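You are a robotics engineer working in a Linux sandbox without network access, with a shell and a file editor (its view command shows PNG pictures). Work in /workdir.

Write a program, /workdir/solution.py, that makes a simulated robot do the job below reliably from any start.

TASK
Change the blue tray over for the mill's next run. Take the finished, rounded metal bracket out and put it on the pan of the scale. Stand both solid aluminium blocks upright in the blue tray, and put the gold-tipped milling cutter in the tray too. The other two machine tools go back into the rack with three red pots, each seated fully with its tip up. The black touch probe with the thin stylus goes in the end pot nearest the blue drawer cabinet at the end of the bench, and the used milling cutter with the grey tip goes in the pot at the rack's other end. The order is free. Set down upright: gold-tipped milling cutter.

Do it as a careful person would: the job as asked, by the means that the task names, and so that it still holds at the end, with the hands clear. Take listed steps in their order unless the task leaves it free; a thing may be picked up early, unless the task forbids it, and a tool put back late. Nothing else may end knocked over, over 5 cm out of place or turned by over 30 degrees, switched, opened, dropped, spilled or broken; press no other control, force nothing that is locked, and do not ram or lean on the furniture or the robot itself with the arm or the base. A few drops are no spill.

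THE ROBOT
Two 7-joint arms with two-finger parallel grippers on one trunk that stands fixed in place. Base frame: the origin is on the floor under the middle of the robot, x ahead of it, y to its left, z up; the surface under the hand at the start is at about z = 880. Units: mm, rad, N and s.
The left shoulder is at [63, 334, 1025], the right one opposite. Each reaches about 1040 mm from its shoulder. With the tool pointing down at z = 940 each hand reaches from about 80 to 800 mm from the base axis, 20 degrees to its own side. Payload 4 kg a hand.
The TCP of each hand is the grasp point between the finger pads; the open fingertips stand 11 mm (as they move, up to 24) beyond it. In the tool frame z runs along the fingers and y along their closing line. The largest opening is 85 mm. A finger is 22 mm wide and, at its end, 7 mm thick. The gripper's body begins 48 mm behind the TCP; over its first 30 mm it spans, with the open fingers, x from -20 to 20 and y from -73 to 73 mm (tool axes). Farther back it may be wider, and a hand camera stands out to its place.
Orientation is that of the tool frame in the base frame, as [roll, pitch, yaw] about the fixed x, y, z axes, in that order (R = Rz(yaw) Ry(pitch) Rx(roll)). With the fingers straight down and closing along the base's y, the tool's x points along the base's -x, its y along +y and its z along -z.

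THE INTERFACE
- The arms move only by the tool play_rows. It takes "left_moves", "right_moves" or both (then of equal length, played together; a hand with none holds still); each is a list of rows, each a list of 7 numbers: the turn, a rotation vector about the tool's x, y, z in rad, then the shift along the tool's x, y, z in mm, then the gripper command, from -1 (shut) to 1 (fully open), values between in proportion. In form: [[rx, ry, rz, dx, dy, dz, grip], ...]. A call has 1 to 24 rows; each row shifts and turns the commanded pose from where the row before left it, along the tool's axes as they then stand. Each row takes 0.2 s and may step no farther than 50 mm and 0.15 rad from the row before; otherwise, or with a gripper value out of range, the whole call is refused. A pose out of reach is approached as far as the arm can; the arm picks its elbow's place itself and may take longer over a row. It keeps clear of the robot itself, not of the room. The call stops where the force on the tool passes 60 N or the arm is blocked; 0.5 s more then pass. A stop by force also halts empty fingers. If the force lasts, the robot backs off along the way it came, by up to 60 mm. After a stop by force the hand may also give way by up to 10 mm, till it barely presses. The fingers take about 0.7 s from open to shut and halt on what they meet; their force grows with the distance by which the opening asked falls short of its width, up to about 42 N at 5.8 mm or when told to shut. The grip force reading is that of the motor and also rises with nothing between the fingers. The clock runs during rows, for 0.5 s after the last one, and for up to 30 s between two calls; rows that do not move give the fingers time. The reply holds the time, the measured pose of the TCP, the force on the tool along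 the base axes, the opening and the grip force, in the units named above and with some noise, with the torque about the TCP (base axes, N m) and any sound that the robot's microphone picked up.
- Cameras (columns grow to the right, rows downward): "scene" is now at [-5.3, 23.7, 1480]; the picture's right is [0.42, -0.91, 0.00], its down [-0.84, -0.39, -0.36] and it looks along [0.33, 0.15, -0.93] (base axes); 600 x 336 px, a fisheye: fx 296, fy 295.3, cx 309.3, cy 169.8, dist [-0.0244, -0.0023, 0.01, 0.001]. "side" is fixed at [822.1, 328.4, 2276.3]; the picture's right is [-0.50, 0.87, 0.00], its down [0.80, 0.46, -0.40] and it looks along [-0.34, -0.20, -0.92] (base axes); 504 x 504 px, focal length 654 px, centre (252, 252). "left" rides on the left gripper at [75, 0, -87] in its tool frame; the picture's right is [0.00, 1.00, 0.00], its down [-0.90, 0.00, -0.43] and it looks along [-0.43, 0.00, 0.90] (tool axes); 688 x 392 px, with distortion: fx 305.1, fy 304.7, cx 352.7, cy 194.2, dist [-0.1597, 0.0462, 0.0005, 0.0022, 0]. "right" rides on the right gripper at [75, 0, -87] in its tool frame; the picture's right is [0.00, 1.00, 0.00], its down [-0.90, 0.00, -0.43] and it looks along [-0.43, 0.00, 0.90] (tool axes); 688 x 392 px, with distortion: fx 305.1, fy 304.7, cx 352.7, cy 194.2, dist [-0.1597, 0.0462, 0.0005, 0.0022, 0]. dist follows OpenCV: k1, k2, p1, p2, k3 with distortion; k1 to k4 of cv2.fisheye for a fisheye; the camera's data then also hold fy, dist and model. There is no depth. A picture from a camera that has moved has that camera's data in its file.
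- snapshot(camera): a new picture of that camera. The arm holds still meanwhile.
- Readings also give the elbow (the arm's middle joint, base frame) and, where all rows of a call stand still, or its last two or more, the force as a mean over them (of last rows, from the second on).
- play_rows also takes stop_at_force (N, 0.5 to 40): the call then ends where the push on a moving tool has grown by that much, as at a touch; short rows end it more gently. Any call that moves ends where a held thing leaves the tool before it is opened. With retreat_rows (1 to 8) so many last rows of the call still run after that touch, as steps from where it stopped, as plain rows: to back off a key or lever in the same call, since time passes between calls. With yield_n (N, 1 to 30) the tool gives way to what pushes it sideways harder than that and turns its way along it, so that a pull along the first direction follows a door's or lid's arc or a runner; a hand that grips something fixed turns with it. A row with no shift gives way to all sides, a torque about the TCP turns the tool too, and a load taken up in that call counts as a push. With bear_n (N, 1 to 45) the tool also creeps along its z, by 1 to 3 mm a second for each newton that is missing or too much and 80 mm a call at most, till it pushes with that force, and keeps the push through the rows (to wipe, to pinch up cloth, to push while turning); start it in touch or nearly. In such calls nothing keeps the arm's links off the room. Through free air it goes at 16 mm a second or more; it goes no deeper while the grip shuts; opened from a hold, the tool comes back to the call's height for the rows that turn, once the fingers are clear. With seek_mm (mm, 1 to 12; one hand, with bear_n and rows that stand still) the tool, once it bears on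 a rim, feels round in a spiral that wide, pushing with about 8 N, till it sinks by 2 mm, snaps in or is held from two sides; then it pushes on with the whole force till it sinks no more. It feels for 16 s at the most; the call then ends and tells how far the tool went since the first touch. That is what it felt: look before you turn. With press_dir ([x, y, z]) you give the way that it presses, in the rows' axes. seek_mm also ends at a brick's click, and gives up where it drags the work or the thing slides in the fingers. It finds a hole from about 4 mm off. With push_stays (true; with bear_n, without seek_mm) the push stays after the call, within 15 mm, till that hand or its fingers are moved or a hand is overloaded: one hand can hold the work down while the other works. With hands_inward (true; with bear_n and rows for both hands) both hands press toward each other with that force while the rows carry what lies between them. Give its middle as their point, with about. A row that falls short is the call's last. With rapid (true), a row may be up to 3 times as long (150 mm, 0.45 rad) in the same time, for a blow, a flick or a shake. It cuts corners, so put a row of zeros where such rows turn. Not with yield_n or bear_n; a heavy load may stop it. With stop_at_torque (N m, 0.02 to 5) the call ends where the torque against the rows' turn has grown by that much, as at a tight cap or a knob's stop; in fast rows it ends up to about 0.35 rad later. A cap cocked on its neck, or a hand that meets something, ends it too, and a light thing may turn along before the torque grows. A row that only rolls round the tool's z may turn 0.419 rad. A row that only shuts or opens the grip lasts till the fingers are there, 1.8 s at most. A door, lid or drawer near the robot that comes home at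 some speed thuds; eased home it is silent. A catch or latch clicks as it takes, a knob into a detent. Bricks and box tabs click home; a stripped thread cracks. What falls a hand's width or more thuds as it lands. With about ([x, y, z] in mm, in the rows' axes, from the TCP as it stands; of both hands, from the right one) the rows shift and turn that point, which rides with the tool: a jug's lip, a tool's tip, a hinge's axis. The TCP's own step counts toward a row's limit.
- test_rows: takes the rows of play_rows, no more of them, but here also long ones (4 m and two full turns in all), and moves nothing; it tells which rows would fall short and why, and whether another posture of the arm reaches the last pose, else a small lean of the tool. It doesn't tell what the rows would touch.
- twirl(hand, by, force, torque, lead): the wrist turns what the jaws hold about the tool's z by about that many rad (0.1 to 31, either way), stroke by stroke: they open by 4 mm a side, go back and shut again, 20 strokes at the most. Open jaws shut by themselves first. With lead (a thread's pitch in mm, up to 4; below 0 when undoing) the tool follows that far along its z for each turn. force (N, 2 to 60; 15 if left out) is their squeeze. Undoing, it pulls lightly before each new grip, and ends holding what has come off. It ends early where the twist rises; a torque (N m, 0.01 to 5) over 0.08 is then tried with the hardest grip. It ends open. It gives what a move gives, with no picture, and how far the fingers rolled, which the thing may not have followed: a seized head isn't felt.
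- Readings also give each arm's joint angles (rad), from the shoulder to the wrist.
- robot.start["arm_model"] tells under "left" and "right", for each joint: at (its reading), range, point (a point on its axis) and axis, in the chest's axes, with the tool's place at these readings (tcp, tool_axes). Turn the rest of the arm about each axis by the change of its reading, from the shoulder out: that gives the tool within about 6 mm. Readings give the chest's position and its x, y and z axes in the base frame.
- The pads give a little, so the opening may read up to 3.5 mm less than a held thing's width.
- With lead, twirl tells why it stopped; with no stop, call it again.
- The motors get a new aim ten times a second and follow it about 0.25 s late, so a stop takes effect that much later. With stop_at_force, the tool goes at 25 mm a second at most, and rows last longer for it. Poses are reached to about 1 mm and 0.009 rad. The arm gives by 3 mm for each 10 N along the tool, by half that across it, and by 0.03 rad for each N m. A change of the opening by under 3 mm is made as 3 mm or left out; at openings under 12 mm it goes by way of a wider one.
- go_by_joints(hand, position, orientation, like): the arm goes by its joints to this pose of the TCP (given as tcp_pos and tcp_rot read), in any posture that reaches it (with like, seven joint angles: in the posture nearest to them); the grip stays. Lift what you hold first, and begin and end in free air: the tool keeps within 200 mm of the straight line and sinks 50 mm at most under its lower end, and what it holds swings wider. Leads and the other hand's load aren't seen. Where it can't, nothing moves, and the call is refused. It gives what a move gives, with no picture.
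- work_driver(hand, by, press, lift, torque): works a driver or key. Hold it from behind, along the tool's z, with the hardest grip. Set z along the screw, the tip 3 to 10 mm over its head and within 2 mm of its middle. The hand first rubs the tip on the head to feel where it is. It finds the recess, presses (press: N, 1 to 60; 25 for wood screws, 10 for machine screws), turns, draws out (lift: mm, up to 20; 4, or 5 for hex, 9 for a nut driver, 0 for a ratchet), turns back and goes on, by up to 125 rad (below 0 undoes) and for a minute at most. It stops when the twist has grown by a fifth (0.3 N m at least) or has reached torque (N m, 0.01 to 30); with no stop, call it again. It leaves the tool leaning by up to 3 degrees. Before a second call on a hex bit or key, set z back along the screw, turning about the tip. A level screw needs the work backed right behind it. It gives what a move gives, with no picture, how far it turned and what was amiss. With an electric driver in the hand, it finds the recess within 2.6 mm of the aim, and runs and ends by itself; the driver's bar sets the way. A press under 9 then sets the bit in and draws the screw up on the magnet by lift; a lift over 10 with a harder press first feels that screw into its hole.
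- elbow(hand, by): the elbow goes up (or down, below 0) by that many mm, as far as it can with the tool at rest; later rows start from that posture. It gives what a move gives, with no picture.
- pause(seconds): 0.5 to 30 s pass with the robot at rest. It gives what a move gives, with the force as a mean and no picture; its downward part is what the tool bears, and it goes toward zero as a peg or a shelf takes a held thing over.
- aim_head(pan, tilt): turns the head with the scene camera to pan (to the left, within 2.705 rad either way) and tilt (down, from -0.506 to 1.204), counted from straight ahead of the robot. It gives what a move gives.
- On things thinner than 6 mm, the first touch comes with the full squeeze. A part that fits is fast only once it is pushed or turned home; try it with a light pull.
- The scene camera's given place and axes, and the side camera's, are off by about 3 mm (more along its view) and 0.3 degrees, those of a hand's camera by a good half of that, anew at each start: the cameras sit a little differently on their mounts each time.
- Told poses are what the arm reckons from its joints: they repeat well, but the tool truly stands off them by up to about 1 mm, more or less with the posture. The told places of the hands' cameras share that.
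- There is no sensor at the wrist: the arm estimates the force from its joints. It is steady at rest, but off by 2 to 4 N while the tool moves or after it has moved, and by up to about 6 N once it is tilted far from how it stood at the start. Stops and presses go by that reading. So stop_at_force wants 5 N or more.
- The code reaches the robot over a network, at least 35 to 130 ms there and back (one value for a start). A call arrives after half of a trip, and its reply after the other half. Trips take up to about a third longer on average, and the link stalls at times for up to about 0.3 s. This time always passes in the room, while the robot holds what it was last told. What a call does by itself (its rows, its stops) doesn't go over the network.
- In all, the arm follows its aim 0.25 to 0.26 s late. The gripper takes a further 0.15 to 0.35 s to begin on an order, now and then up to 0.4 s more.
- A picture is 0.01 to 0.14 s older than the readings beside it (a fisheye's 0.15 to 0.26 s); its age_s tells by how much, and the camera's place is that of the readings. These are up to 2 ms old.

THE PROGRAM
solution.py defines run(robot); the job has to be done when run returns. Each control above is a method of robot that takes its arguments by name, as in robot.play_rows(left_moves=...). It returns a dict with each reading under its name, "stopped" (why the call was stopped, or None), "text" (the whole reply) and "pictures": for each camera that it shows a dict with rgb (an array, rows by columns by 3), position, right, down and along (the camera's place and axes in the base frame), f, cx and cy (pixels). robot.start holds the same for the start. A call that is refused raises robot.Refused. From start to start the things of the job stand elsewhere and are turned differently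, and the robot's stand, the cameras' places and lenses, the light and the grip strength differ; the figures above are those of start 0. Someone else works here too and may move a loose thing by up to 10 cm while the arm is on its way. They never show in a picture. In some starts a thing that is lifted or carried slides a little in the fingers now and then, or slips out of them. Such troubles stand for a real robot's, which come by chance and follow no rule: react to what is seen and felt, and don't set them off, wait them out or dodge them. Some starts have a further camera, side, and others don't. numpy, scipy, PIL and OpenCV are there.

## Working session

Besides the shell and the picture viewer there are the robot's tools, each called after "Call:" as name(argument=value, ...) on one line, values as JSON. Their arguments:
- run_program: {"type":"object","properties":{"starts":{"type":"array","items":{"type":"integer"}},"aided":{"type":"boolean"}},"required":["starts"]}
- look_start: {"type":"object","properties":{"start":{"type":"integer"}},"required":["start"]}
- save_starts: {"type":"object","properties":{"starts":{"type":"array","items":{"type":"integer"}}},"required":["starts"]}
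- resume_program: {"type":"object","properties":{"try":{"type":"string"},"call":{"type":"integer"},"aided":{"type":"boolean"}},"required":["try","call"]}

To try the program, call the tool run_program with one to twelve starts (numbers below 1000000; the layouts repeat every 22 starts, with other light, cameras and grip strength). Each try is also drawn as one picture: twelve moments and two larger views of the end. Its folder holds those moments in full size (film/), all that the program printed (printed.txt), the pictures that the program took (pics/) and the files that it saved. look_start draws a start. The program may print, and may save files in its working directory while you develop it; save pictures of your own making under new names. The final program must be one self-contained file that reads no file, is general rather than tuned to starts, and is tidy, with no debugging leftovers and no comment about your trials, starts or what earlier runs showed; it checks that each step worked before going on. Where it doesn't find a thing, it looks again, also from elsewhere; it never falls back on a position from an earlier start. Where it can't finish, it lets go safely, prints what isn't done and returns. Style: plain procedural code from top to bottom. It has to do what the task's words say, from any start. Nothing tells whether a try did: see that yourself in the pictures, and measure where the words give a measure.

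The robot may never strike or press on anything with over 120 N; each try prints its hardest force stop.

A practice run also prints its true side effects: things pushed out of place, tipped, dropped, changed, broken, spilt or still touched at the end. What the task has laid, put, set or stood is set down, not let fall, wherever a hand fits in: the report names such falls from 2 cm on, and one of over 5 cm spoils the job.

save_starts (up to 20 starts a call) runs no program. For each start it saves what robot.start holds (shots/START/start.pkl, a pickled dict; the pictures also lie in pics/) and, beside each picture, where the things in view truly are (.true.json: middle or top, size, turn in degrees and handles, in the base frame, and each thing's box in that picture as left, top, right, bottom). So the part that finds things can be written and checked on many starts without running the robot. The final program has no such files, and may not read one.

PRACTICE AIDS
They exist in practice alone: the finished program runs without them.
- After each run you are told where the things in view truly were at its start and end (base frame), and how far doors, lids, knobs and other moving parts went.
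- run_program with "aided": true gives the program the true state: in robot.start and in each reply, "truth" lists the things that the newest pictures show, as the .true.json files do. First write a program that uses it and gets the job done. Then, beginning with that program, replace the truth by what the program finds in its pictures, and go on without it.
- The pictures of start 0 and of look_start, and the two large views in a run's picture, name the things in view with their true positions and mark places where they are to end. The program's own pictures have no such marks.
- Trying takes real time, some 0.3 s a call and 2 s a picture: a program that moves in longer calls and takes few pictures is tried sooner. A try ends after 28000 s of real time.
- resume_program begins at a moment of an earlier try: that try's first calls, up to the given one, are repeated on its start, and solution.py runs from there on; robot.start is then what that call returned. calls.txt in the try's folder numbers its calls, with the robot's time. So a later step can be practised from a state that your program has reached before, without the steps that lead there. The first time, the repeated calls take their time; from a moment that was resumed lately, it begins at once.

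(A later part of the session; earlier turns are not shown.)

```bash
cd /workdir/dev; cat p1_head.py p2_plan.py
```

```text
"""Change the blue tray over: bracket onto the scale, blocks and gold cutter into the tray, other tools into the rack.

The things are found by fitting models of their edges and colours to the pictures: roughly with the head's camera,
then closely with a hand's. Each round plans one transfer with a model of the arms, carries it out, and surveys the
bench again, so that whatever has been moved, has slipped or has fallen is dealt with in a later round.

Lengths are in mm, angles in rad, places in the base frame. A thing is a dict: its kind and the pose of its foot
(x, y, z, yaw, tilt, roll), with xy, z and yaw also by name, and whether it has been measured from close by.
"""
from itertools import product

import cv2
import numpy as np
from scipy.spatial.transform import Rotation, Slerp

# ---------------------------------------------------------------- the bench and its things

UP = np.array([0.0, 0.0, 1.0])
BENCH = 880.0
TRAY_FLOOR = BENCH + 4
POT_FLOOR = BENCH + 13
POT_RIM = BENCH + 46
PAN = BENCH + 105
CLUTTER_TOP = BENCH + 215
FAR_CLUTTER_TOP = BENCH + 400
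POT_PITCH = 120.0

TOOLS = ("gold", "used", "probe")
BLOCKS = ("first block", "second block")
FIXTURES = ("scale", "rack")
SEARCH_ORDER = ("scale", "tray", "rack", "gold", "probe", *BLOCKS, "used", "bracket")
ORDER = ("bracket", *BLOCKS, "used", "probe", "gold")

# Bulk of each kind in its own axes: middle x, y, half length, half width, corner radius, bottom, top.
HOLDER = [(0, 0, 23, 23, 23, 0, 32), (0, 0, 31.5, 31.5, 31.5, 32, 53), (0, 0, 20, 20, 20, 53, 95)]
BULK = {
    "scale": [(30, 0, 170, 160, 0, 0, 104), (-142, 0, 14, 18, 0, 0, 320), (-140, 0, 20, 90, 0, 312, 418)],
    "tray": [(0, 100.5, 154, 4, 0, 0, 60), (0, -100.5, 154, 4, 0, 0, 60),
             (150.5, 0, 4, 104, 0, 0, 60), (-150.5, 0, 4, 104, 0, 0, 60)],
    "rack": [(0, 0, 190, 50, 0, 0, 10)] + [(x, 0, 36.5, 36.5, 36.5, 10, 45) for x in (-POT_PITCH, 0, POT_PITCH)],
    "bracket": [(0, 0, 64, 33, 0, 0, 22), (0, 0, 60, 18, 0, 22, 46), (30, 0, 30, 8, 0, 46, 72),
                (42, 0, 13, 8, 0, 72, 91)],
    "block": [(0, 0, 65, 35, 0, 0, 100)],
    "gold": HOLDER + [(0, 0, 7, 7, 7, 95, 142)],
    "used": HOLDER + [(0, 0, 7, 7, 7, 95, 142)],
    "probe": HOLDER + [(0, 0, 16, 16, 16, 95, 120), (0, 0, 2, 2, 2, 120, 156)],
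}
WEIGHT = {"block": 24.5, "bracket": 10.5, "gold": 9.0, "used": 9.0, "probe": 9.0}
WIDTH = {"block": 70.0, "bracket": 16.0, "gold": 42.0, "used": 42.0, "probe": 42.0}

# Heights over a thing's foot: of the point that it is turned about, and of a tool's neck.
PIVOT = 70.0
NECK = 85.0

# The things that take others: the height of the floor that they offer, and its half length and half width.
FLOORS = {"scale": (PAN, (110, 148)), "tray": (TRAY_FLOOR, (150, 100)), "rack": (POT_FLOOR, (150, 30))}

# Where each kind belongs: the thing that takes it, and spots on that with their cost.
# The rack's x points away from the cabinet.
HOMES = {
    "bracket": ("scale", [(0, 0, 0), (0, -55, 2), (22, -55, 3), (-22, -55, 3)]),
    "block": ("tray", [(u, v, abs(v) / 4) for u in (-97, 97) for v in (0, -14, 14)]),
    "gold": ("tray", [(0, 0, 0), (0, -40, 2), (0, 40, 2)]),
    "probe": ("rack", [(-POT_PITCH, 0, 0)]),
    "used": ("rack", [(POT_PITCH, 0, 0)]),
}

# Up to the first tilt a thing counts as plumb, beyond the second as fallen; beyond the third it needs no prop.
SLIGHT_TILT = 0.1
MOST_TILT = 0.5
LYING_TILT = 1.4

# ---------------------------------------------------------------- the robot and its ways of handling

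HANDS = ("left", "right")
WIDE_OPEN = 85.0
HEAD_MAST = (0, 0, 0, 55, 45, 30, 800, 1560)

# Balls that cover the hand behind its fingers, in tool axes: x, y, z, radius.
HAND_BALLS = np.array([
    (0, 0, -68, 20), (0, 0, -108, 40), (0, 0, -145, 42), (0, 0, -185, 42), (0, 0, -225, 42), (0, 0, -268, 48),
    (80, 0, -92, 26), (64, 24, -136, 30), (64, -24, -136, 30), (-40, 0, -86, 20), (-40, 0, -112, 20),
    (0, 52, -80, 21), (0, -52, -80, 21)], float)

# Weights of the links in N: the joints that each lies between (7 is the TCP), how far along, and the weight.
LINK_WEIGHTS = [(1, 3, 0.24, 11.4), (1, 3, 0.78, 11.4), (3, 5, 0.24, 9.1), (3, 5, 0.87, 6.6),
                (5, 7, 0.15, 6.6), (5, 7, 0.44, 4.9), (5, 7, 0.68, 9.8)]
TORQUE_LIMITS = np.array([34.3, 34.3, 34.3, 34.3, 8.0, 8.0, 8.0])

# Ways to take each kind: lean of the hand from straight down, grip point along the thing's x and over its foot, cost.
SLANTED = [(0.62, 0, 85, 6), (0.78, 0, 84, 8), (0.95, 0, 84, 11), (1.15, 0, 83, 15)]
GRIPS = {
    "block": [(0.0, 0, 78, 0), (0.26, 0, 79, 3), (0.39, 0, 80, 5), (0.52, 0, 81, 6), (0.68, 0, 86, 9),
              (0.0, 0, 92, 25), (0.26, 0, 92, 27), (0.39, 0, 92, 28), (0.52, 0, 92, 29)],
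    "bracket": [(0.0, 8, 77, 0), (0.26, 8, 78, 3), (0.52, 8, 79, 6), (0.78, 8, 80, 9)],
    "gold": SLANTED + [(0.0, 0, 99, 25), (0.35, 0, 97, 25)],
    "used": SLANTED + [(0.0, 0, 99, 25), (0.35, 0, 97, 25)],
    "probe": SLANTED,
}

# A fallen tool: where and at what lean it is held for dragging, the room that it needs along its axis, and how high it
# is lifted by its neck.
DRAG_GRIPS = [*product([12.0], (0.95, 0.6, 0.15, -0.25)), *product([NECK], (-0.45, -0.8, -1.1))]
SPINE_RADII = np.array([25, 30, 35, 30, 25, 22, 15, 10])
HOIST = 110.0

# How far a load keeps over what it passes, how far the hand stands back from a grip, and how far it opens to let go.
HEADROOM = {"block": 32.0, "bracket": 28.0, "gold": 26.0, "used": 26.0, "probe": 26.0}
STANDOFF = 105.0
RELEASE = 22.0

# The fingers shut by more than this on a tool that has sunk in them till they hold only its shoulder.
SAG = 2.5

# A plan's merit is its least margin in mm less its costs.
LEAST_MARGIN = 8.0
FAIR_MERIT = -4.0
CURVE = np.linspace(0, 1, 21)[:, None]
VIA_SPREAD = np.array([0.3, 0.25, 0.3, 0.25, 0.2, 0.2, 0.1])
MOST_TRANSFERS = 45

# ---------------------------------------------------------------- searching the pictures

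# The middle and the half size of the area searched, places to look from, and how far a thing may have been moved.
WORKSPACE = np.array([[580.0, 0.0], [430.0, 850.0]])
LOOKOUTS = np.array(list(product((420.0, 780.0), (-420.0, 0.0, 380.0))))
STRAY = 130.0

# For each kind: the spacing of the places tried in a picture, and the score from which a fit is believed.
SEARCH_STEP = {"scale": 16, "tray": 16, "rack": 16, "block": 10, "bracket": 8, "gold": 6, "used": 6, "probe": 6}
SURE = {"scale": 0.42, "tray": 0.48, "rack": 0.42, "block": 0.5, "bracket": 0.33, "gold": 0.42, "used": 0.42,
        "probe": 0.41}
SURE_COCKED = 0.48
SURE_FALLEN = 0.3
SURE_EDGES = 0.12
CLEAR_SCORE = 0.56

# How far off the head's camera may place the things that it measures worst.
HEAD_ERROR = {"bracket": 25, "tray": 35}

# Ways in which a dropped tool may rest: its tilt, and the height of its lowest point over the support.
COCKED = list(product((0.0, 0.17, 0.34), (0, 15, 33)))
LEANING = list(product((1.2, 0.9, 0.6), [0]))
LYING = list(product((1.83, 1.52), [0]))

# The hue of the bench top (logarithms of red, green and blue over green), and where a hand's camera sees best.
WOOD = np.array([0.15, 0.0, -0.2])
FOCUS = np.array([-97.0, 0.0, 273.0])

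# ---------------------------------------------------------------- what the program knows as it goes

now = {}
arms = {}
world = {}
landmarks = {}
wood_hues = {camera: np.zeros((40, 3)) for camera in (*HANDS, "scene")}
ruled_out = {name: [] for name in SEARCH_ORDER}
given_up = set()
setbacks = {hand: [] for hand in HANDS}
attempts = {name: 0 for name in ORDER}
slipped = {name: False for name in ORDER}
grip_order = {hand: 1.0 for hand in HANDS}


# ---------------------------------------------------------------- geometry

def turn_z(angle):
    return Rotation.from_rotvec(np.multiply.outer(angle, UP)).as_matrix()


def grid(*ranges):
    return np.array(list(product(*ranges)), float)


def wrap(angle, period=2 * np.pi):
    return (angle + period / 2) % period - period / 2


def hand_axes(heading, lean=0.0):
    """Tool axes with the fingers leaning from straight down toward the heading and the camera on that side."""
    return turn_z(heading) @ Rotation.from_rotvec([0, -lean, 0]).as_matrix() @ np.diag([1.0, -1.0, -1.0])


def kind_of(name):
    return "block" if name in BLOCKS else name


def make_thing(kind, x, y, z, yaw=0.0, tilt=0.0, roll=0.0):
    pose = np.array([x, y, z, yaw, tilt, roll], float)
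    return {"kind": kind, "pose": pose, "xy": pose[:2], "z": z, "yaw": yaw, "close": False}


def axes_of(poses):
    return Rotation.from_euler("ZYX", poses[..., 3:]).as_matrix()


def at_height(pose, z):
    return np.r_[pose[:2], z, pose[3:]]


def nudged(pose, moves):
    """The pose changed by each of the moves; they turn and tilt the thing about a point near its middle."""
    poses = pose + moves
    poses[:, :3] += (axes_of(pose) - axes_of(poses)) @ [0, 0, PIVOT]
    return poses


def spot_on(thing, x, y=0.0):
    return thing["xy"] + turn_z(thing["yaw"])[:2, :2] @ [x, y]


def local_to(host, points):
    return (points[..., :2] - host["xy"]) @ turn_z(host["yaw"])[:2, :2]


def middle_of(thing):
    return thing["xy"] + PIVOT * axes_of(thing["pose"])[:2, 2]


def tilt_of(thing):
    return np.arccos(min(axes_of(thing["pose"])[2, 2], 1))


def stands(thing):
    """Whether the thing is upright enough to be lifted as it is."""
    return tilt_of(thing) < MOST_TILT


def skin(thing):
    """Points on the edges of a thing's bulk."""
    points = []
    for x, y, hx, hy, corner, low, top in BULK[thing["kind"]]:
        if corner:
            rim = [(hx * np.cos(a), hx * np.sin(a)) for a in np.arange(8) * np.pi / 4]
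        else:
            rim = [(hx * u, hy * v) for u in (-1, -0.5, 0, 0.5, 1) for v in (-1, 1)] + [(hx, 0), (-hx, 0)]
        points += [(x + u, y + v, z) for u, v in rim for z in (low, top)]
    return points @ axes_of(thing["pose"]).T + thing["pose"][:3]


def solids_of(things):
    """Upright rounded boxes, a row each: x, y, yaw, half length, half width, corner radius, bottom, top."""
    solids = []
    for thing in things:
        plumb = tilt_of(thing) < SLIGHT_TILT
        lean = np.eye(3) if plumb else axes_of(thing["pose"] * [0, 0, 0, 0, 1, 1])
        for x, y, hx, hy, corner, low, top in BULK[thing["kind"]]:
            (x, y, z), (hx, hy, hz) = lean @ [x, y, (low + top) / 2], np.abs(lean) @ [hx, hy, (top - low) / 2]
            solids.append((*spot_on(thing, x, y), thing["yaw"], hx, hy, corner * plumb,
                           thing["z"] + z - hz, thing["z"] + z + hz))
    return np.array(solids).reshape(-1, 8)


def clutter_beside(things):
    """Solids that stand for whatever is on the bench to the left and right of the job's things."""
    sideways = np.concatenate([skin(thing)[:, 1] for thing in things] or [[0.0]])
    left, right = sideways.max() + 20, sideways.min() - 100
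    near = [(760, y, 0, 600, 500, 0, BENCH, CLUTTER_TOP) for y in (left + 500, right - 500)]
    far = [(900, y, 0, 460, 500, 0, BENCH, FAR_CLUTTER_TOP) for y in (max(left, 500) + 500, min(right, -500) - 500)]
    return np.array(near + far)


def flat_distance(points, solid):
    """How far each point is from the solid as seen from above; below zero inside it."""
    x, y, yaw, hx, hy, corner = solid[:6]
    dx, dy = points[..., 0] - x, points[..., 1] - y
    u = np.abs(dx * np.cos(yaw) + dy * np.sin(yaw)) - hx + corner
    v = np.abs(dy * np.cos(yaw) - dx * np.sin(yaw)) - hy + corner
    return np.hypot(np.maximum(u, 0), np.maximum(v, 0)) + np.minimum(np.maximum(u, v), 0) - corner


def distance(points, solids):
    """How far each point is from the nearest of the solids; below zero inside one."""
    nearest = np.full(points.shape[:-1], 500.0)
    for solid in solids:
        flat = flat_distance(points, solid)
        high = np.maximum(solid[6] - points[..., 2], points[..., 2] - solid[7])
        gap = np.hypot(np.maximum(flat, 0), np.maximum(high, 0)) + np.minimum(np.maximum(flat, high), 0)
        nearest = np.minimum(nearest, gap)
    return nearest


# ---------------------------------------------------------------- arm model

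def pose_of(hand):
    return np.array(now[hand + "_tcp_pos"], float), Rotation.from_euler("xyz", now[hand + "_tcp_rot"]).as_matrix()


def posture_of(hand):
    return np.array(now[hand + "_joint angles"], float)


def frames(arm, postures):
    """Joint points, joint axes, TCP and tool axes for each posture."""
    turn, shift = np.tile(np.eye(3), (len(postures), 1, 1)), arm["chest"]
    points, axes = [], []
    for angle, point, axis, cross in zip((postures - arm["at"]).T, arm["point"], arm["axis"], arm["cross"]):
        points.append(turn @ point + shift)
        axes.append(turn @ axis)
        angle = angle[:, None, None]
        turn = turn @ (np.eye(3) + np.sin(angle) * cross + (1 - np.cos(angle)) * (cross @ cross))
        shift = points[-1] - turn @ point
    return np.stack(points, 1), np.stack(axes, 1), turn @ arm["tcp"] + shift, turn @ arm["tool_axes"].T


def make_arm(start, hand):
    """The robot's model of the arm, with its shoulder, its lengths and its tool's axes when it points straight up."""
    arm = {key: np.array(start["arm_model"][hand][key], float)
           for key in ("at", "range", "point", "axis", "tcp", "tool_axes")}
    arm["axis"] /= np.linalg.norm(arm["axis"], axis=1, keepdims=True)
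    arm["cross"] = np.cross(np.eye(3), arm["axis"][:, None])
    arm["chest"] = np.array(start["chest position"], float)
    points, axes, tcp, tool = (part[0] for part in frames(arm, np.zeros((1, 7))))
    arm.update(shoulder=points[1], lengths=np.diff([*points[1::2, 2], tcp[2]]), signs=np.sign(axes[::2, 2]), rest=tool)
    return arm


def settle(arm, postures, places, tools, rounds=2):
    """Least joint motion to the poses, as the arm makes it in rows. Gives the postures and the miss in mm."""
    for done in range(rounds + 1):
        points, axes, tcp, tool = frames(arm, postures)
        error = np.hstack([(places - tcp) / 300, np.cross(tool, tools, axis=1).sum(2) / 2])
        if done == rounds:
            return postures, np.linalg.norm(error, axis=1) * 300
        rates = np.concatenate([np.cross(axes, tcp[:, None] - points) / 300, axes], 2)
        pull = np.linalg.solve(rates.transpose(0, 2, 1) @ rates + 1e-3 * np.eye(6), error[..., None])
        postures = postures + np.clip((rates @ pull)[..., 0], -0.3, 0.3)


def joint_room(arm, postures):
    """How far the postures keep from the joints' ends and from a stretched elbow."""
    room = np.minimum(postures - arm["range"][:, 0], arm["range"][:, 1] - postures).min(-1)
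    return np.minimum(room, postures[..., 3] - 0.3)


def strain(arm, postures, weight):
    """The largest share of its holding torque that any joint needs with that weight in the hand."""
    points, axes, tcp, _ = frames(arm, postures)
    chain = np.concatenate([points, tcp[:, None]], 1)
    torques = np.zeros_like(postures)
    for first, last, share, newtons in LINK_WEIGHTS + [(5, 7, 1.0, weight)]:
        lever = (chain[:, first] + share * (chain[:, last] - chain[:, first]))[:, None] - points
< truncated lines 343-384 >
...vstack([balls, balls * [1, -1, 1, 1]])


def link_balls(points):
    """Middles and radii of balls that cover the upper arm and the forearm."""
    middles = [points[:, 1] + t * (points[:, 3] - points[:, 1]) for t in np.linspace(0.25, 1, 6)]
    middles += [points[:, 3] + t * (points[:, 5] - points[:, 3]) for t in np.linspace(0.14, 1, 7)]
    return np.stack(middles, 1), np.array([52.0] * 5 + [62.0] + [50.0] * 6 + [56.0])


def carried(tcp, tool, points):
    return tcp[:, None] + points[..., :3] @ tool.transpose(0, 2, 1)


def arm_solids(arm, posture):
    """Solids that cover the arm in that posture."""
    points, _, tcp, tool = frames(arm, np.array([posture], float))
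    links, radii = link_balls(points)
    balls = [*zip(links[0], radii), (arm["shoulder"], 65), (arm["shoulder"] - 90 * UP, 60)]
    balls += [(tcp[0] - back * tool[0, :, 2], radius) for back, radius in ((30, 65), (120, 90), (220, 45))]
    return np.array([(x, y, 0, r, r, r, z - r, z + r) for (x, y, z), r in balls])


def clearance(arm, postures, solids, opening=WIDE_OPEN, target=()):
    """Free space round the arm in each posture. The fingers may touch the target, the rest may come near it."""
    points, _, tcp, tool = frames(arm, postures)
    links, radii = link_balls(points)
    body, fingers = carried(tcp, tool, HAND_BALLS), carried(tcp, tool, finger_balls(opening))
    gaps = [np.minimum(distance(links, solids), links[..., 2] - BENCH - 60) - radii,
            np.min([distance(body, solids), distance(body, target) + 25, body[..., 2] - BENCH], 0) - HAND_BALLS[:, 3],
            np.minimum(distance(fingers, solids), fingers[..., 2] - BENCH + 3) + 6 - finger_balls(opening)[:, 3]]
    return np.hstack(gaps).min(1)


# ---------------------------------------------------------------- planning

def sweep(arm, postures, places, tools, shift, turn, steps, solids, opening, target=(), load=None, weight=0.0):
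    """Follow a straight shift and a turn (a rotation vector). Gives the end postures and the least margin in mm."""
    margin = np.full(len(postures), 100.0)
    for share in np.arange(1, steps + 1) / steps:
        place, tool = places + share * shift, Rotation.from_rotvec(share * turn).as_matrix() @ tools
        postures, miss = settle(arm, postures, place, tool)
        margin = np.minimum(margin, clearance(arm, postures, solids, opening, target))
        margin = np.minimum(margin, np.where(miss < 2, 200 * (joint_room(arm, postures) - 0.04), -100.0))
        spare = 1 - strain(arm, postures, weight)
        margin = np.minimum(margin, np.where(spare > -0.008, LEAST_MARGIN + 200 * spare, -100.0))
        if load is not None:
            margin = np.minimum(margin, distance(carried(place, tool, load), solids).min(1) + 12)
    return postures, margin


def grips_on(thing):
    """Poses of the hand that hold the thing, with the cost of each. A fallen tool is held by its neck or shank."""
    if stands(thing):
        headings = np.arange(12) * np.pi / 6 if thing["kind"] in TOOLS else (0, np.pi)
        grips = [((x, 0, z), hand_axes(heading, lean), cost)
                 for lean, x, z, cost in GRIPS[thing["kind"]] for heading in headings]
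    else:
        grips = [(turn_z(roll) @ [-short, 0, NECK], hand_axes(roll, max(thing["pose"][4] + lean, 0.62)),
                  short + 5 * abs(roll) + 15 * abs(lean - 0.3))
                 for lean, roll, short in product((0.3, 0.5, 0.1, -0.1), (0, -0.3, 0.3, -0.6, 0.6), (3, 10))]
        for (z, lean), roll, flip in product(DRAG_GRIPS, (0, -0.5, 0.5, -0.8, 0.8, -1.1, 1.1), (0, np.pi)):
            tool = hand_axes(roll, max(thing["pose"][4], np.pi / 2) + lean) @ turn_z(flip)
            grips.append((z * UP - 8 * tool[:, 2], tool, 10 + 5 * abs(roll)))
    places, tools, costs = (np.array(part) for part in zip(*grips))
    axes = axes_of(thing["pose"])
    return places @ axes.T + thing["pose"][:3], axes @ tools, costs


def room_for_fingers(thing):
    """The opening that needs free room. A fallen tool rolls aside, so the fingers can squeeze in beside it."""
    return WIDE_OPEN if stands(thing) else 30.0


def curves_to(thing, goal, solids):
    """A few curves to the goal, each with its carrying height and cost.

    They are the straight line, a bow to either side, and those that run lowest and most over the open bench, where
    a thing that slips out comes to least harm.
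    """
    ahead = goal["xy"] - thing["xy"]
    aside = np.array([-ahead[1], ahead[0]]) / max(np.linalg.norm(ahead), 1)
    bows = np.vstack([np.outer([0, -150, 150], [1, 1]), grid(range(-480, 481, 60), range(-480, 481, 60))])
    bulges = bows @ (3 * CURVE * (1 - CURVE) * np.hstack([1 - CURVE, CURVE])).T
    curves = thing["xy"] + CURVE * ahead + bulges[..., None] * aside
    radius = 32 + 45 * np.sin(tilt_of(thing)) if thing["kind"] in TOOLS else 74
    gaps, low = np.stack([flat_distance(curves, solid) for solid in solids], 2) - radius, solids[:, 7] < CLUTTER_TOP
    levels = np.where(gaps[..., low].min(1) < 15, solids[low, 7], 0).max(1, initial=max(goal["z"], POT_RIM))
    levels = levels + HEADROOM[thing["kind"]] + thing["z"] - skin(thing)[:, 2].min()
    astray = (curves < curves[0].min(0) - [10, 60]).any(2) | (curves[..., 0] > curves[0, :, 0].max() + 60)
    barred = astray | (gaps[..., ~low & (solids[:, 6] < BENCH + 150)].min(2) < 0)
    risks = 1 + 2 * (gaps[..., low].min(2) < 0) + 10 * barred
    costs = (np.linalg.norm(np.diff(curves, axis=1), axis=2) * risks[:, 1:]).sum(1) / 150 + levels / 8
    chosen = [0, 1, 2]
    for number in np.argsort(costs)[:40]:
        if len(chosen) < 6 and costs[number] < costs[0] and np.abs(bulges[chosen] - bulges[number]).max(1).min() > 30:
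            chosen.append(number)
    return zip(curves[chosen], levels[chosen], costs[chosen] - costs.min() + (levels.min() - BENCH) / 40)


def routes_to(thing, goals, solids):
    """Ways to the goals and their costs. A way is the thing's poses: as it is, along a curve, and set down."""
    routes, costs, start = [], [], thing["pose"]
    for goal in goals:
        turns = wrap(goal["yaw"] - thing["yaw"], goal["period"]) + goal["period"] * np.arange(-8, 9)
        for (curve, level, cost), turn in product(curves_to(thing, goal, solids), turns[np.abs(turns) < 3.3]):
            end = np.r_[goal["pose"][:3], thing["yaw"] + turn, 0, 0]
            aloft = np.c_[curve, np.full(len(curve), level), start[3:] + CURVE * (end - start)[3:]]
            routes.append(np.vstack([start, aloft, end]))
            costs.append(goal["cost"] + cost + 1.5 * abs(turn))
    return np.array(routes), np.array(costs)


def carry_margins(arm, postures, places, tools, thing, solids, least):
    """End posture and least margin of each carry through these poses of the hand, which then draws back."""
    margins, alive, ends = np.full(len(postures), 30.0), np.arange(len(postures)), postures.copy()
    loads, last = (skin(thing) - places[:, :1]) @ tools[:, 0], places.shape[1] - 1
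    places = np.hstack([places, places[:, -1:] - STANDOFF * tools[:, -1:, :, 2]])
    for leg in range(last + 1):
        place, tool, aloft = places[alive, leg], tools[alive, leg], 0 < leg < last - 1
        turn = Rotation.from_matrix(tools[alive, min(leg + 1, last)] @ tool.transpose(0, 2, 1)).as_rotvec()
        opening = min(WIDTH[thing["kind"]] + RELEASE * (leg >= last - 1), WIDE_OPEN)
        ends[alive], margin = sweep(arm, ends[alive], place, tool, places[alive, leg + 1] - place, turn,
                                    1 if aloft else 3, solids, opening, load=loads[alive] if aloft else None,
                                    weight=WEIGHT[thing["kind"]] * (leg < last))
        margins[alive] = np.minimum(margins[alive], margin)
        alive = alive[margin > least]
        if not len(alive):
            break
    return ends, margins


def best_carry(arm, postures, places, tools, costs, thing, goals, solids, least=LEAST_MARGIN):
    """Try the routes from each gripping posture, the cheapest first. Gives the best one, or None."""
    if not goals:
        return None
    routes, route_costs = routes_to(thing, goals, solids)
    turns = axes_of(routes.reshape(-1, 6)).reshape(len(routes), -1, 3, 3) @ axes_of(thing["pose"]).T
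    levers = places - thing["pose"][:3]
    to_wrists = levers - arm["lengths"][2] * tools[..., 2]
    wrists = np.einsum("rwij,gj->grwi", turns[:, 2::7], to_wrists) + routes[:, 2::7, :3]
    span = np.linalg.norm(wrists - arm["shoulder"], axis=3)
    within_reach = (span < arm["lengths"][:2].sum() - 10) & (span > 245) & (wrists[..., 2] > BENCH + 115)
    number, route = np.nonzero(within_reach.all(2))
    cost = costs[number] + route_costs[route]
    order, best = np.argsort(cost), None
    for first in range(0, min(len(order), 20000), 400):
        some = order[first:first + 400]
        if best and (best["merit"] > 30 - cost[some[0]] or first >= 6000):
            break
        ways = routes[route[some], :, :3] + np.einsum("nwij,nj->nwi", turns[route[some]], levers[number[some]])
        ends, margins = carry_margins(arm, postures[number[some]], ways, turns[route[some]] @ tools[number[some], None],
                                      thing, solids, least)
        for i, end, margin in zip(some, ends, margins):
            if margin > least and (not best or margin - cost[i] > best["merit"]):
                best = {"number": number[i], "route": routes[route[i]], "end": end, "merit": margin - cost[i]}
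    return best


def drags_of(thing, solids):
    """Poses that a fallen tool can be dragged to where its neck is easier to get at, and the gain of each."""
    moves = grid(range(-120, 121, 30), range(-120, 121, 30), [0], np.arange(-3, 4) * 0.4, [0], [0])
    poses = nudged(thing["pose"], np.linspace(0, moves, 6).reshape(-1, 6))
    spines = poses[:, None, :3] + np.arange(0, 141, 20)[:, None] * axes_of(poses)[:, None, :, 2]
    room = np.minimum(distance(spines * [1, 1, 0] + (BENCH + 5) * UP, solids), 90).reshape(6, len(moves), -1)
    wrists = carried(spines[:, 4], turn_z(poses[:, 3]), grid((0, -110), (-110, 110), [265]))
    span = np.min([np.linalg.norm(wrists - arm["shoulder"], axis=2) for arm in arms.values()], (0, 2))
    worth = room[..., :6].mean(2) / 3 - np.abs(span - 500).clip(100).reshape(6, -1) / 8
    gains = worth[-1] - worth[0] - np.linalg.norm(moves[:, :2], axis=1) / 60 - np.abs(moves[:, 3])
    gains[(room < np.minimum(room[0] - 3, SPINE_RADII)).any((0, 2))] = 0
    best = np.argsort(-gains)[:min(120, (gains > 2).sum()):4]
    return poses[-len(moves):][best], gains[best]


def best_pull(arm, postures, costs, thing, solids):
    """The gripping posture from which a fallen tool is best hoisted or else dragged, and where to, or None."""
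    (_, _, places, tools), pose = frames(arm, postures), thing["pose"]
    to_tip = turn_z(pose[3])[:, 0] @ tools
    may_swing = (np.linalg.norm(places - pose[:3], axis=1) > NECK / 2) & (to_tip[:, 0] > 0) & (to_tip[:, 2] > -0.25)
    ends, gains = drags_of(thing, solids)
    ends, gains = np.vstack([at_height(pose, pose[2] + HOIST), ends]), np.r_[50, gains]
    number, way = np.nonzero(may_swing[:, None] | (np.arange(len(ends)) > 0))
    if not len(number):
        return None
    turns = ends[way, 3] - pose[3]
    shifts = ends[way, :3] + np.einsum("nij,nj->ni", turn_z(turns), places[number] - pose[:3]) - places[number]
    margins = sweep(arm, postures[number], places[number], tools[number], shifts, np.outer(turns, UP), 3, solids,
                    room_for_fingers(thing), weight=WEIGHT[thing["kind"]] * (way[:, None] == 0))[1]
    merits = np.where(margins > LEAST_MARGIN * (way == 0), margins.clip(0, 15) + gains[way] - costs[number], -np.inf)
    best = merits.argmax()
    plan = {"number": number[best], "route": np.array([pose, ends[way[best]]]), "merit": merits[best]}
    return plan if np.isfinite(plan["merit"]) else None


def plan_transfer(arm, thing, goals, solids, failed):
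    """The best way for one arm to take the thing to one of the goals, or None. Grips that have failed cost more.

    A fallen tool swings in the fingers, so for that only the first pull is planned.
    """
    places, tools, costs = grips_on(thing)
    back = STANDOFF * tools[:, :, 2]
    costs = costs + 8 * sum(np.linalg.norm(places - back - place, axis=1) < 15 for place in failed) ** 2
    grip, above = postures_for(arm, places - back, tools)
    if not len(grip):
        return None
    holding, margin = sweep(arm, above, (places - back)[grip], tools[grip], back[grip], np.zeros(3), 4, solids,
                            room_for_fingers(thing), solids_of([thing]))
    good = margin > (2 if stands(thing) else 0)
    if not good.any():
        return None
    grip, above, holding = grip[good], above[good], holding[good]
    tight = np.maximum(30 - margin[good], 0) + 25 * (margin[good] < LEAST_MARGIN) * stands(thing)
    costs = costs[grip] + tight + np.abs(above[:, [2, 4]]).sum(1)
    if stands(thing):
        plan = best_carry(arm, holding, places[grip], tools[grip], costs, thing, goals, solids)
    else:
        plan = best_pull(arm, holding, costs, thing, solids)
    return plan and dict(plan, grip=grip[plan["number"]], start=above[plan["number"]])


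def joint_paths_margin(arm, paths, solids, steps):
    """The least clearance of each path; a path is a row of postures with straight joint motion between them."""
    shares = (np.arange(1, steps + 1) / steps)[:, None]
    samples = paths[:, :-1, None] + shares * np.diff(paths, axis=1)[:, :, None]
    samples = samples.reshape(-1, 7)
    height = frames(arm, samples)[2][:, 2] - min(BENCH + 110, frames(arm, paths[0, [0, -1]])[2][:, 2].min() - 45)
    return np.minimum(clearance(arm, samples, solids), height).reshape(len(paths), -1).min(1)


def plan_joint_path(arm, start, end, solids):
    """Postures that lead the open, empty hand from start to end with room to spare, or None."""
    wanted = min(45.0, *(clearance(arm, np.array([start, end]), solids) - 2))
    direct = np.array([[start, end]])
    if joint_paths_margin(arm, direct, solids, 40)[0] >= wanted:
        return direct[0]
    random, best = np.random.default_rng(0), (min(LEAST_MARGIN, wanted), None)
    for shares in ([0.5], [0.3, 0.7], [0.15, 0.5, 0.85]):
        vias = start + np.outer(shares, end - start) + random.normal(size=(300, len(shares), 7)) * VIA_SPREAD
        vias[..., 3] -= 0.2
        vias[..., 5] += 0.2
        vias = np.clip(vias, arm["range"][:, 0] + 0.1, arm["range"][:, 1] - 0.1)
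        paths = np.concatenate([np.tile(start, (300, 1, 1)), vias, np.tile(end, (300, 1, 1))], 1)
        margins = np.minimum(joint_paths_margin(arm, paths, solids, 14), wanted)
        pick = np.argmax(margins - 2 * np.abs(np.diff(paths, axis=1))[..., :6].sum((1, 2)))
        if margins[pick] >= best[0]:
            best = (margins[pick], paths[pick])
        if best[0] >= wanted - 5 and best[1] is not None:
            break
    return best[1]
```

```bash
cd /workdir/dev; sed -n 178,226p p2_plan.py; cat p2b_choose.py p3a_looks.py
```

```text
    torques = np.zeros_like(postures)
    for first, last, share, newtons in LINK_WEIGHTS + [(5, 7, 1.0, weight)]:
        lever = (chain[:, first] + share * (chain[:, last] - chain[:, first]))[:, None] - points
        moment = newtons / 1000 * (lever[..., 0] * axes[..., 1] - lever[..., 1] * axes[..., 0])
        torques[:, :first + 2] += moment[:, :first + 2]
    return (np.abs(torques) / TORQUE_LIMITS).max(1)


def zyz(turns, flip):
    """The angles about z, y and z that make up each turn, with the middle one of the sign of flip."""
    middle = flip * np.arccos(np.clip(turns[:, 2, 2], -1, 1))
    first = np.arctan2(flip * turns[:, 1, 2], flip * turns[:, 0, 2])
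    return first, middle, np.arctan2(flip * turns[:, 2, 1], -flip * turns[:, 2, 0])


def postures_for(arm, places, tools, swivels=(-0.9, -0.6, -0.3, 0.0, 0.3, 0.6, 0.9)):
    """Postures that reach the poses, with the elbow swung from its top place. Gives the pose numbers and postures."""
    number, swivel, flip = (a.ravel() for a in np.meshgrid(np.arange(len(places)), swivels, (1, -1), indexing="ij"))
    upper, fore, hand = arm["lengths"]
    reach = places[number] - hand * tools[number, :, 2] - arm["shoulder"]
    far = np.linalg.norm(reach, axis=1, keepdims=True)
    along = reach / far
    side = np.cross(UP, along)
    side /= np.linalg.norm(side, axis=1, keepdims=True) + 1e-9
    hinge = np.cos(swivel)[:, None] * side + np.sin(swivel)[:, None] * np.cross(along, side)
    rise = np.arccos(np.clip((upper ** 2 + far ** 2 - fore ** 2) / (2 * upper * far), -1, 1))
    bend = np.arccos(np.clip((far[:, 0] ** 2 - upper ** 2 - fore ** 2) / (2 * upper * fore), -1, 1))
    bone = np.cos(rise) * along + np.sin(rise) * np.cross(along, hinge)
    shoulder = np.stack([np.cross(hinge, bone), hinge, bone], 2)
    elbow = shoulder @ Rotation.from_rotvec(np.outer(bend, [0, 1, 0])).as_matrix()
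    wrist = elbow.transpose(0, 2, 1) @ tools[number] @ arm["rest"].T
    postures = np.stack([*zyz(shoulder, flip), bend, *zyz(wrist, 1)], 1)
    postures[:, ::2] *= arm["signs"]
    postures, miss = settle(arm, postures, places[number], tools[number], 5)
    postures = wrap(postures)
    good = (miss < 0.5) & (joint_room(arm, postures) > 0.08)
    return number[good], postures[good]


def finger_balls(opening):
    """Balls that cover the fingers at that opening, in tool axes: x, y, z, radius."""
    half, tip = opening / 2, 24 - 13 * (opening / WIDE_OPEN) ** 3
    pads = [(x, half + 4, tip - back, 5) for x in (-7, 7) for back in (4, 18, 32)]
    balls = np.array(pads + [(0, half + 12, tip - 48, 17), (0, 0.6 * half + 28, tip - 70, 18)])
    return np.vstack([balls, balls * [1, -1, 1, 1]])


def link_balls(points):
    """Middles and radii of balls that cover the upper arm and the forearm."""


# ---------------------------------------------------------------- choosing what to move, and where

def obstacles(hand, without=None):
    """All that this hand has to keep clear of, but for one thing."""
    other = HANDS[hand == "left"]
    things = [thing for name, thing in world.items() if name != without]
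    return np.vstack([solids_of(things), HEAD_MAST, clutter_beside(world.values()),
                      arm_solids(arms[other], posture_of(other))])


def support_at(xy):
    """The height at which a thing would stand at each of these places."""
    z = np.full(xy.shape[:-1], BENCH)
    for host, (floor, half) in FLOORS.items():
        if host in world:
            z = np.where((np.abs(local_to(world[host], xy)) < half).all(-1), floor, z)
    return z[()]


def stood(thing):
    return make_thing(thing["kind"], *thing["xy"], support_at(thing["xy"]), thing["yaw"])


def sits(thing):
    """Whether the thing stands squarely on the bench, the pan, the tray's floor or a pot's."""
    return tilt_of(thing) < SLIGHT_TILT and abs(thing["z"] - support_at(thing["xy"])) < 7


def is_home(name):
    """Whether the thing, as last seen, stands upright and fully seated where it belongs."""
    if name not in world or not sits(world[name]):
        return False
    thing = world[name]
    host, spots = HOMES[thing["kind"]]
    floor, half = FLOORS[host]
    if host not in world or abs(thing["z"] - floor) > 7:
        return False
    if host == "rack":
        return np.linalg.norm(local_to(world[host], thing["xy"]) - spots[0][:2]) < (7.5 if thing["close"] else 13)
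    return bool((np.abs(local_to(world[host], skin(thing))) < half).all())


def make_goal(thing, period, cost):
    """The thing as it is to end, turned from there by any multiple of the period."""
    return dict(thing, period=period, cost=cost)


def has_room(name, goal):
    """Whether the thing would keep clear of the other loose things at the goal."""
    others = [world[other] for other in ORDER if other in world and other != name]
    return all(min(distance(skin(goal), solids_of([other])).min(),
                   distance(skin(other), solids_of([goal])).min()) > 8 for other in others)


def home_goals(name):
    """The free spots where the thing belongs."""
    kind = world[name]["kind"]
    host, spots = HOMES[kind]
    if host not in world:
        return []
    floor, yaw, period = FLOORS[host][0], world[host]["yaw"] + np.pi / 2, np.pi if kind == "block" else np.pi / 6
    goals = [make_goal(make_thing(kind, *spot_on(world[host], u, v), floor, yaw), period, cost) for u, v, cost in spots]
    if kind == "block" and not any(is_home(block) for block in BLOCKS):
        for goal in goals:
            goal["cost"] += 10 * (goal["xy"][1] > world[host]["xy"][1])
    return [goal for goal in goals if has_room(name, goal)]


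def bench_goals(name):
    """Free spots on the bench among rack, tray and scale, well apart, those that both arms reach best first."""
    kind, hosts = world[name]["kind"], np.array([world[host]["xy"] for host in world if host not in ORDER])
    low, high = hosts.min(0), hosts.max(0)
    spots = np.mgrid[low[0]:high[0] + 50:15, low[1] - 100:high[1] + 50:15].reshape(2, -1).T
    solids = solids_of([thing for other, thing in world.items() if other != name])
    half, period = np.max([part[2:4] for part in BULK[kind]], 0), np.pi / 6 if kind in TOOLS else np.pi
    footprint, options, goals = np.mgrid[-1:1:9j, -1:1:5j].reshape(2, -1).T * half, [], []
    for yaw in np.arange(0, period, np.pi / 4):
        covered = spots[:, None] + footprint @ turn_z(yaw)[:2, :2].T
        room = np.min([flat_distance(covered, solid).min(1) for solid in solids], 0)
        free = (room > 12) & (support_at(spots) == BENCH) & (covered[..., 0].min(1) > low[0] - 55)
        costs = np.linalg.norm(spots - [400, 0], axis=1) / 25 + np.maximum(45 - room, 0) / 3
        options += [make_goal(make_thing(kind, *xy, BENCH, yaw), period, cost)
                    for xy, cost in zip(spots[free], costs[free])]
    for option in sorted(options, key=lambda option: option["cost"]):
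        if all(goal["yaw"] != option["yaw"] or np.linalg.norm(goal["xy"] - option["xy"]) > 60 for goal in goals):
            goals.append(option)
    return goals[:20]


def merit_of(plan):
    return plan["merit"]


def best_transfer(name, thing, goals):
    """The best way for either arm to take the thing to one of the goals, or None."""
    plans = {hand: plan_transfer(arms[hand], thing, goals, obstacles(hand, name), setbacks[hand]) for hand in HANDS}
    plans = [dict(plan, name=name, hand=hand) for hand, plan in plans.items() if plan]
    return max(plans, key=merit_of, default=None)


def best_homing(name):
    return best_transfer(name, world[name], home_goals(name))


def best_relay(name):
    """A transfer to a spot on the bench from which the thing can be taken home, or None."""
    relays = []
    for goal in bench_goals(name) if stands(world[name]) and home_goals(name) else []:
        onward = best_transfer(name, goal, home_goals(name))
        first = onward and best_transfer(name, world[name], [dict(goal, cost=0)])
        if first:
            relays.append(dict(first, merit=min(first["merit"], onward["merit"]) - 12))
        if len(relays) == 3:
            break
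    return max(relays, key=merit_of, default=None)


def in_the_way(other, name):
    """Whether the other thing stands beside this one where it has fallen, or off its spot where this one is to go."""
    if not stands(world[name]):
        return stands(world[other]) and distance(skin(world[name]), solids_of([world[other]])).min() < 45
    off = all(distance(skin(world[other]), solids_of([goal])).max() > 8 for goal in home_goals(other))
    return off and is_home(other) and HOMES[kind_of(other)][0] == HOMES[kind_of(name)][0]


def best_clearing(name):
    """A transfer that takes a thing out of this one's way to the open bench, or None. It is a last resort."""
    others = [other for other in ORDER if other in world and other != name and in_the_way(other, name)]
    plans = [best_transfer(other, world[other], bench_goals(other)) for other in others]
    cost = 200 if stands(world[name]) else 30
    return max([dict(plan, merit=plan["merit"] - cost) for plan in plans if plan], key=merit_of, default=None)


def choose_transfer(names):
    """The first of the things that can go home with room to spare, or else the best of the other ways."""
    plans = []
    for way in (best_homing, best_relay, best_clearing):
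        for name in names:
            plan = way(name)
            plans += [plan] if plan else []
            if plan and plan["merit"] > FAIR_MERIT:
                return plan
    return max(plans, key=merit_of, default=None)


# ---------------------------------------------------------------- what the things look like

EDGE, GREY, BLUE, RED, GOLD, DARK, STEEL_BLUE = 0, 2, 3, 4, 5, 6, 7


def marks(points, cue, weight, tangents=UP, normals=0.0):
    """Marks on a thing, a row each: point, edge direction, normal if it shows only as an outline, cue, weight."""
    rows = np.zeros((len(points), 11))
    rows[:, :3], rows[:, 3:6], rows[:, 6:9], rows[:, 9], rows[:, 10] = points, tangents, normals, cue, weight
    rows[:, 10] /= len(points)
    return rows


def lines(corners, weight, count=6):
    """Edges that join the corners."""
    corners, shares = np.array(corners, float), (np.arange(count)[:, None] + 0.5) / count
    sides = np.diff(corners, axis=0)
    points = corners[:-1, None] + shares * sides[:, None]
    return marks(points.reshape(-1, 3), EDGE, weight, np.repeat(sides, count, 0))


def frame(hx, hy, z, weight, count=6, x=0.0):
    return lines([(x + u * hx, v * hy, z) for u, v in ((1, 1), (-1, 1), (-1, -1), (1, -1), (1, 1))], weight, count)


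def sheet(xs, ys, zs, cue, weight):
    return marks(grid(xs, ys, zs), cue, weight)


def spokes(count):
    return turn_z(np.arange(count) * 2 * np.pi / count)[..., 0]


def ring(radius, z, cue, weight, count=24, x=0.0):
    return marks(radius * spokes(count) + [x, 0, z], cue, weight, np.cross(UP, spokes(count)))


def flank(radius, low, top, weight):
    """The outline of an upright cylinder."""
    normals, heights = np.tile(spokes(24), (4, 1)), np.repeat(np.linspace(low, top, 4), 24)
    return marks(radius * normals + np.outer(heights, UP), EDGE, 12 * weight, UP, normals)


def arc(middle, out, weight):
    """An edge that bends round the middle, through the points that lie so far out from it."""
    return marks(middle + out, EDGE, weight, np.cross(np.cross(out[0], out[1]), out))


HOLDER_LOOKS = [ring(20, 95, EDGE, 1.5, 32), ring(31.5, 53, EDGE, 2, 32), ring(31.5, 32, EDGE, 0.3),
                flank(21, 66, 90, 0.3), ring(26.5, 57, GREY, 0.9, 12)]
CUTTER_LOOKS = HOLDER_LOOKS + [ring(6.5, 142, EDGE, 0.6, 16), flank(7, 102, 136, 1.3), ring(14, 95, GREY, 0.7, 12),
                               ring(14, 95, DARK, -0.4, 12)]
LOOKS = {kind: np.vstack(parts) for kind, parts in {
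    "gold": CUTTER_LOOKS + [sheet([0], [0], (106, 118, 130, 141), GOLD, 1.2), sheet([0], [0], (106, 141), DARK, -0.5)],
    "used": CUTTER_LOOKS + [sheet([0], [0], (104, 112, 126, 141), GOLD, -1), sheet([0], [0], (106, 120), DARK, 0.5)],
    "probe": HOLDER_LOOKS + [ring(16, 120, EDGE, 1.5), flank(16, 99, 116, 1.5), ring(16, 96, EDGE, 0.5),
                             ring(16, 107, DARK, 1.2, 8), ring(10, 120, DARK, 0.3, 8), ring(26, 118, DARK, -0.3, 12),
                             ring(3, 153, EDGE, 0.4, 8)],
    "block": [frame(64.5, 34.5, 100, 4.8, 8), frame(65, 35, 0, 1.3),
              *(lines([(x, y, 0), (x, y, 100)], 0.3, 4) for x in (-65, 65) for y in (-35, 35)),
              sheet((-55, -20, 20, 55), (-26, 0, 26), [100], GREY, 1.6),
              sheet((-40, 0, 40), (-46, 46), [100], GREY, -0.5), sheet((-76, 76), (-20, 20), [100], GREY, -0.6)],
    "bracket": [frame(63.5, 33.5, 22, 2.6, 8),
                *(arc((x, 0, 22), 30 * spokes(24)[2:11, [2, 0, 1]], 0.6) for x in (-60, 60)),
                *(arc((41, y, 78), 7 * spokes(10)[:, [0, 2, 1]], 0.7) for y in (-8, 8)),
                *(lines([(-40.5, y, 52), (27, y, 89)], 0.7, 8) for y in (-8, 8)),
                *(lines([(27, y, 89), (34, y, 96), (48, y, 96), (59, y, 84)], 0.2, 2) for y in (-8, 8)),
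                lines([(-40.5, -8, 52), (-40.5, 8, 52)], 0.2, 3), lines([(27, -8, 89), (27, 8, 89)], 0.5, 3),
                sheet((-50, -20, 10, 40), (-13, 13), [49], GREY, 2),
                marks([(-25, 0, 60), (-5, 0, 71), (15, 0, 82), (41, 0, 97)], GREY, 0.7)],
    "tray": [frame(154.5, 104.5, 60, 2.4, 10), frame(147, 96.5, 60, 1.8, 10), frame(144, 93, 6, 1.2),
             sheet((-150.5, 150.5), (-80, -27, 27, 80), [60], BLUE, 1),
             sheet((-130, -65, 0, 65, 130), (-100.5, 100.5), [60], BLUE, 1.5),
             sheet((-175, 175), (-80, 0, 80), [0], BLUE, -0.6), sheet((-110, 0, 110), (-125, 125), [0], BLUE, -1.5)],
    "rack": [frame(189.5, 49.5, 10, 2.4, 8),
             *(ring(radius, z, cue, weight, x=x) for x in (-POT_PITCH, 0, POT_PITCH) for radius, z, cue, weight
               in ((36.5, 45, EDGE, 0.5), (24.5, 45, EDGE, 0.8), (30.5, 45, RED, 0.9), (36.5, 28, RED, 0.3)))],
    "scale": [frame(113, 154, 104.5, 6, 10), frame(18, 88, 419, 1, x=-140),
              lines([(-160, 88, 412), (-160, 88, 318), (-160, -88, 318), (-160, -88, 412)], 0.8),
              sheet((-95, 0, 95), (-135, -45, 45, 135), [105], GREY, 1.5),
              sheet([-160], (-65, 0, 65), (335, 395), GREY, 0.6), sheet((-80, 0, 80), [-200], [0], GREY, -0.3)],
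}.items()}

# A held tool is seen along its axis from close by: its body and its tip show as plain circles.
CUTTER_BODY = np.vstack([ring(20, 95, EDGE, 3, 48), ring(31.5, 53, EDGE, 1, 48), ring(17, 95, DARK, -0.5),
                         ring(23, 95, DARK, 0.2)])
CUTTER_TIP = np.vstack([ring(6, 142, EDGE, 1, 48), ring(6.8, 142, EDGE, 0.5, 48)])
PROBE_BODY = np.vstack([ring(16, 120, EDGE, 3, 48), ring(20, 95, EDGE, 2, 48), ring(31.5, 53, EDGE, 1, 48),
                        ring(14.5, 120, DARK, 0.5)])
PROBE_TIP = np.vstack([ring(3, 153, EDGE, 1, 32), ring(2, 153, RED, 1, 12)])
BODY_LOOKS = {"gold": CUTTER_BODY, "used": CUTTER_BODY, "probe": PROBE_BODY}
TIP_LOOKS = {"gold": CUTTER_TIP, "used": CUTTER_TIP, "probe": PROBE_TIP}
CUTTER_SWUNG = np.vstack([ring(20, 95, EDGE, 2, 48), ring(31.5, 53, EDGE, 3, 48), CUTTER_TIP])
PROBE_SWUNG = np.vstack([ring(16, 120, EDGE, 2, 48), ring(20, 95, EDGE, 2, 48), ring(31.5, 53, EDGE, 3, 48),
                         ring(14.5, 120, DARK, 0.5), PROBE_TIP])
SWUNG_LOOKS = {"gold": CUTTER_SWUNG, "used": CUTTER_SWUNG, "probe": PROBE_SWUNG}

# A fallen tool is seen from its side.
HOLDER_SIDE = [ring(22.5, 0, EDGE, 1), flank(22.5, 3, 20, 0.4), ring(31.5, 31.5, EDGE, 0.4), flank(31.5, 34, 52, 0.5),
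               ring(31.5, 36, DARK, -0.5, 12), ring(31.5, 40.5, EDGE, 1.2), ring(31.5, 43, DARK, 1),
               ring(31.5, 45.3, EDGE, 0.8), ring(31.5, 50, DARK, -0.3, 12), ring(31.5, 54.5, EDGE, 1),
               flank(20, 81, 93, 0.6), ring(20, 95.4, EDGE, 1.5)]
CUTTER_SIDE = HOLDER_SIDE + [flank(6.5, 101, 138, 1.2), ring(6.5, 142, EDGE, 0.3, 12)]
FALLEN_LOOKS = {kind: np.vstack(parts) for kind, parts in {
    "gold": CUTTER_SIDE + [sheet([0], [0], (106, 116, 126, 136), GOLD, 1.1)],
    "used": CUTTER_SIDE + [sheet([0], [0], (106, 116, 126, 136), GREY, 0.7), sheet([0], [0], (106, 126), DARK, 0.2)],
    "probe": HOLDER_SIDE + [flank(16, 99, 117, 1.8), ring(16, 120, EDGE, 1.5), ring(16, 108, DARK, 1.2, 12),
                            sheet([0], [0], [153], RED, 0.7)],
}.items()}
```

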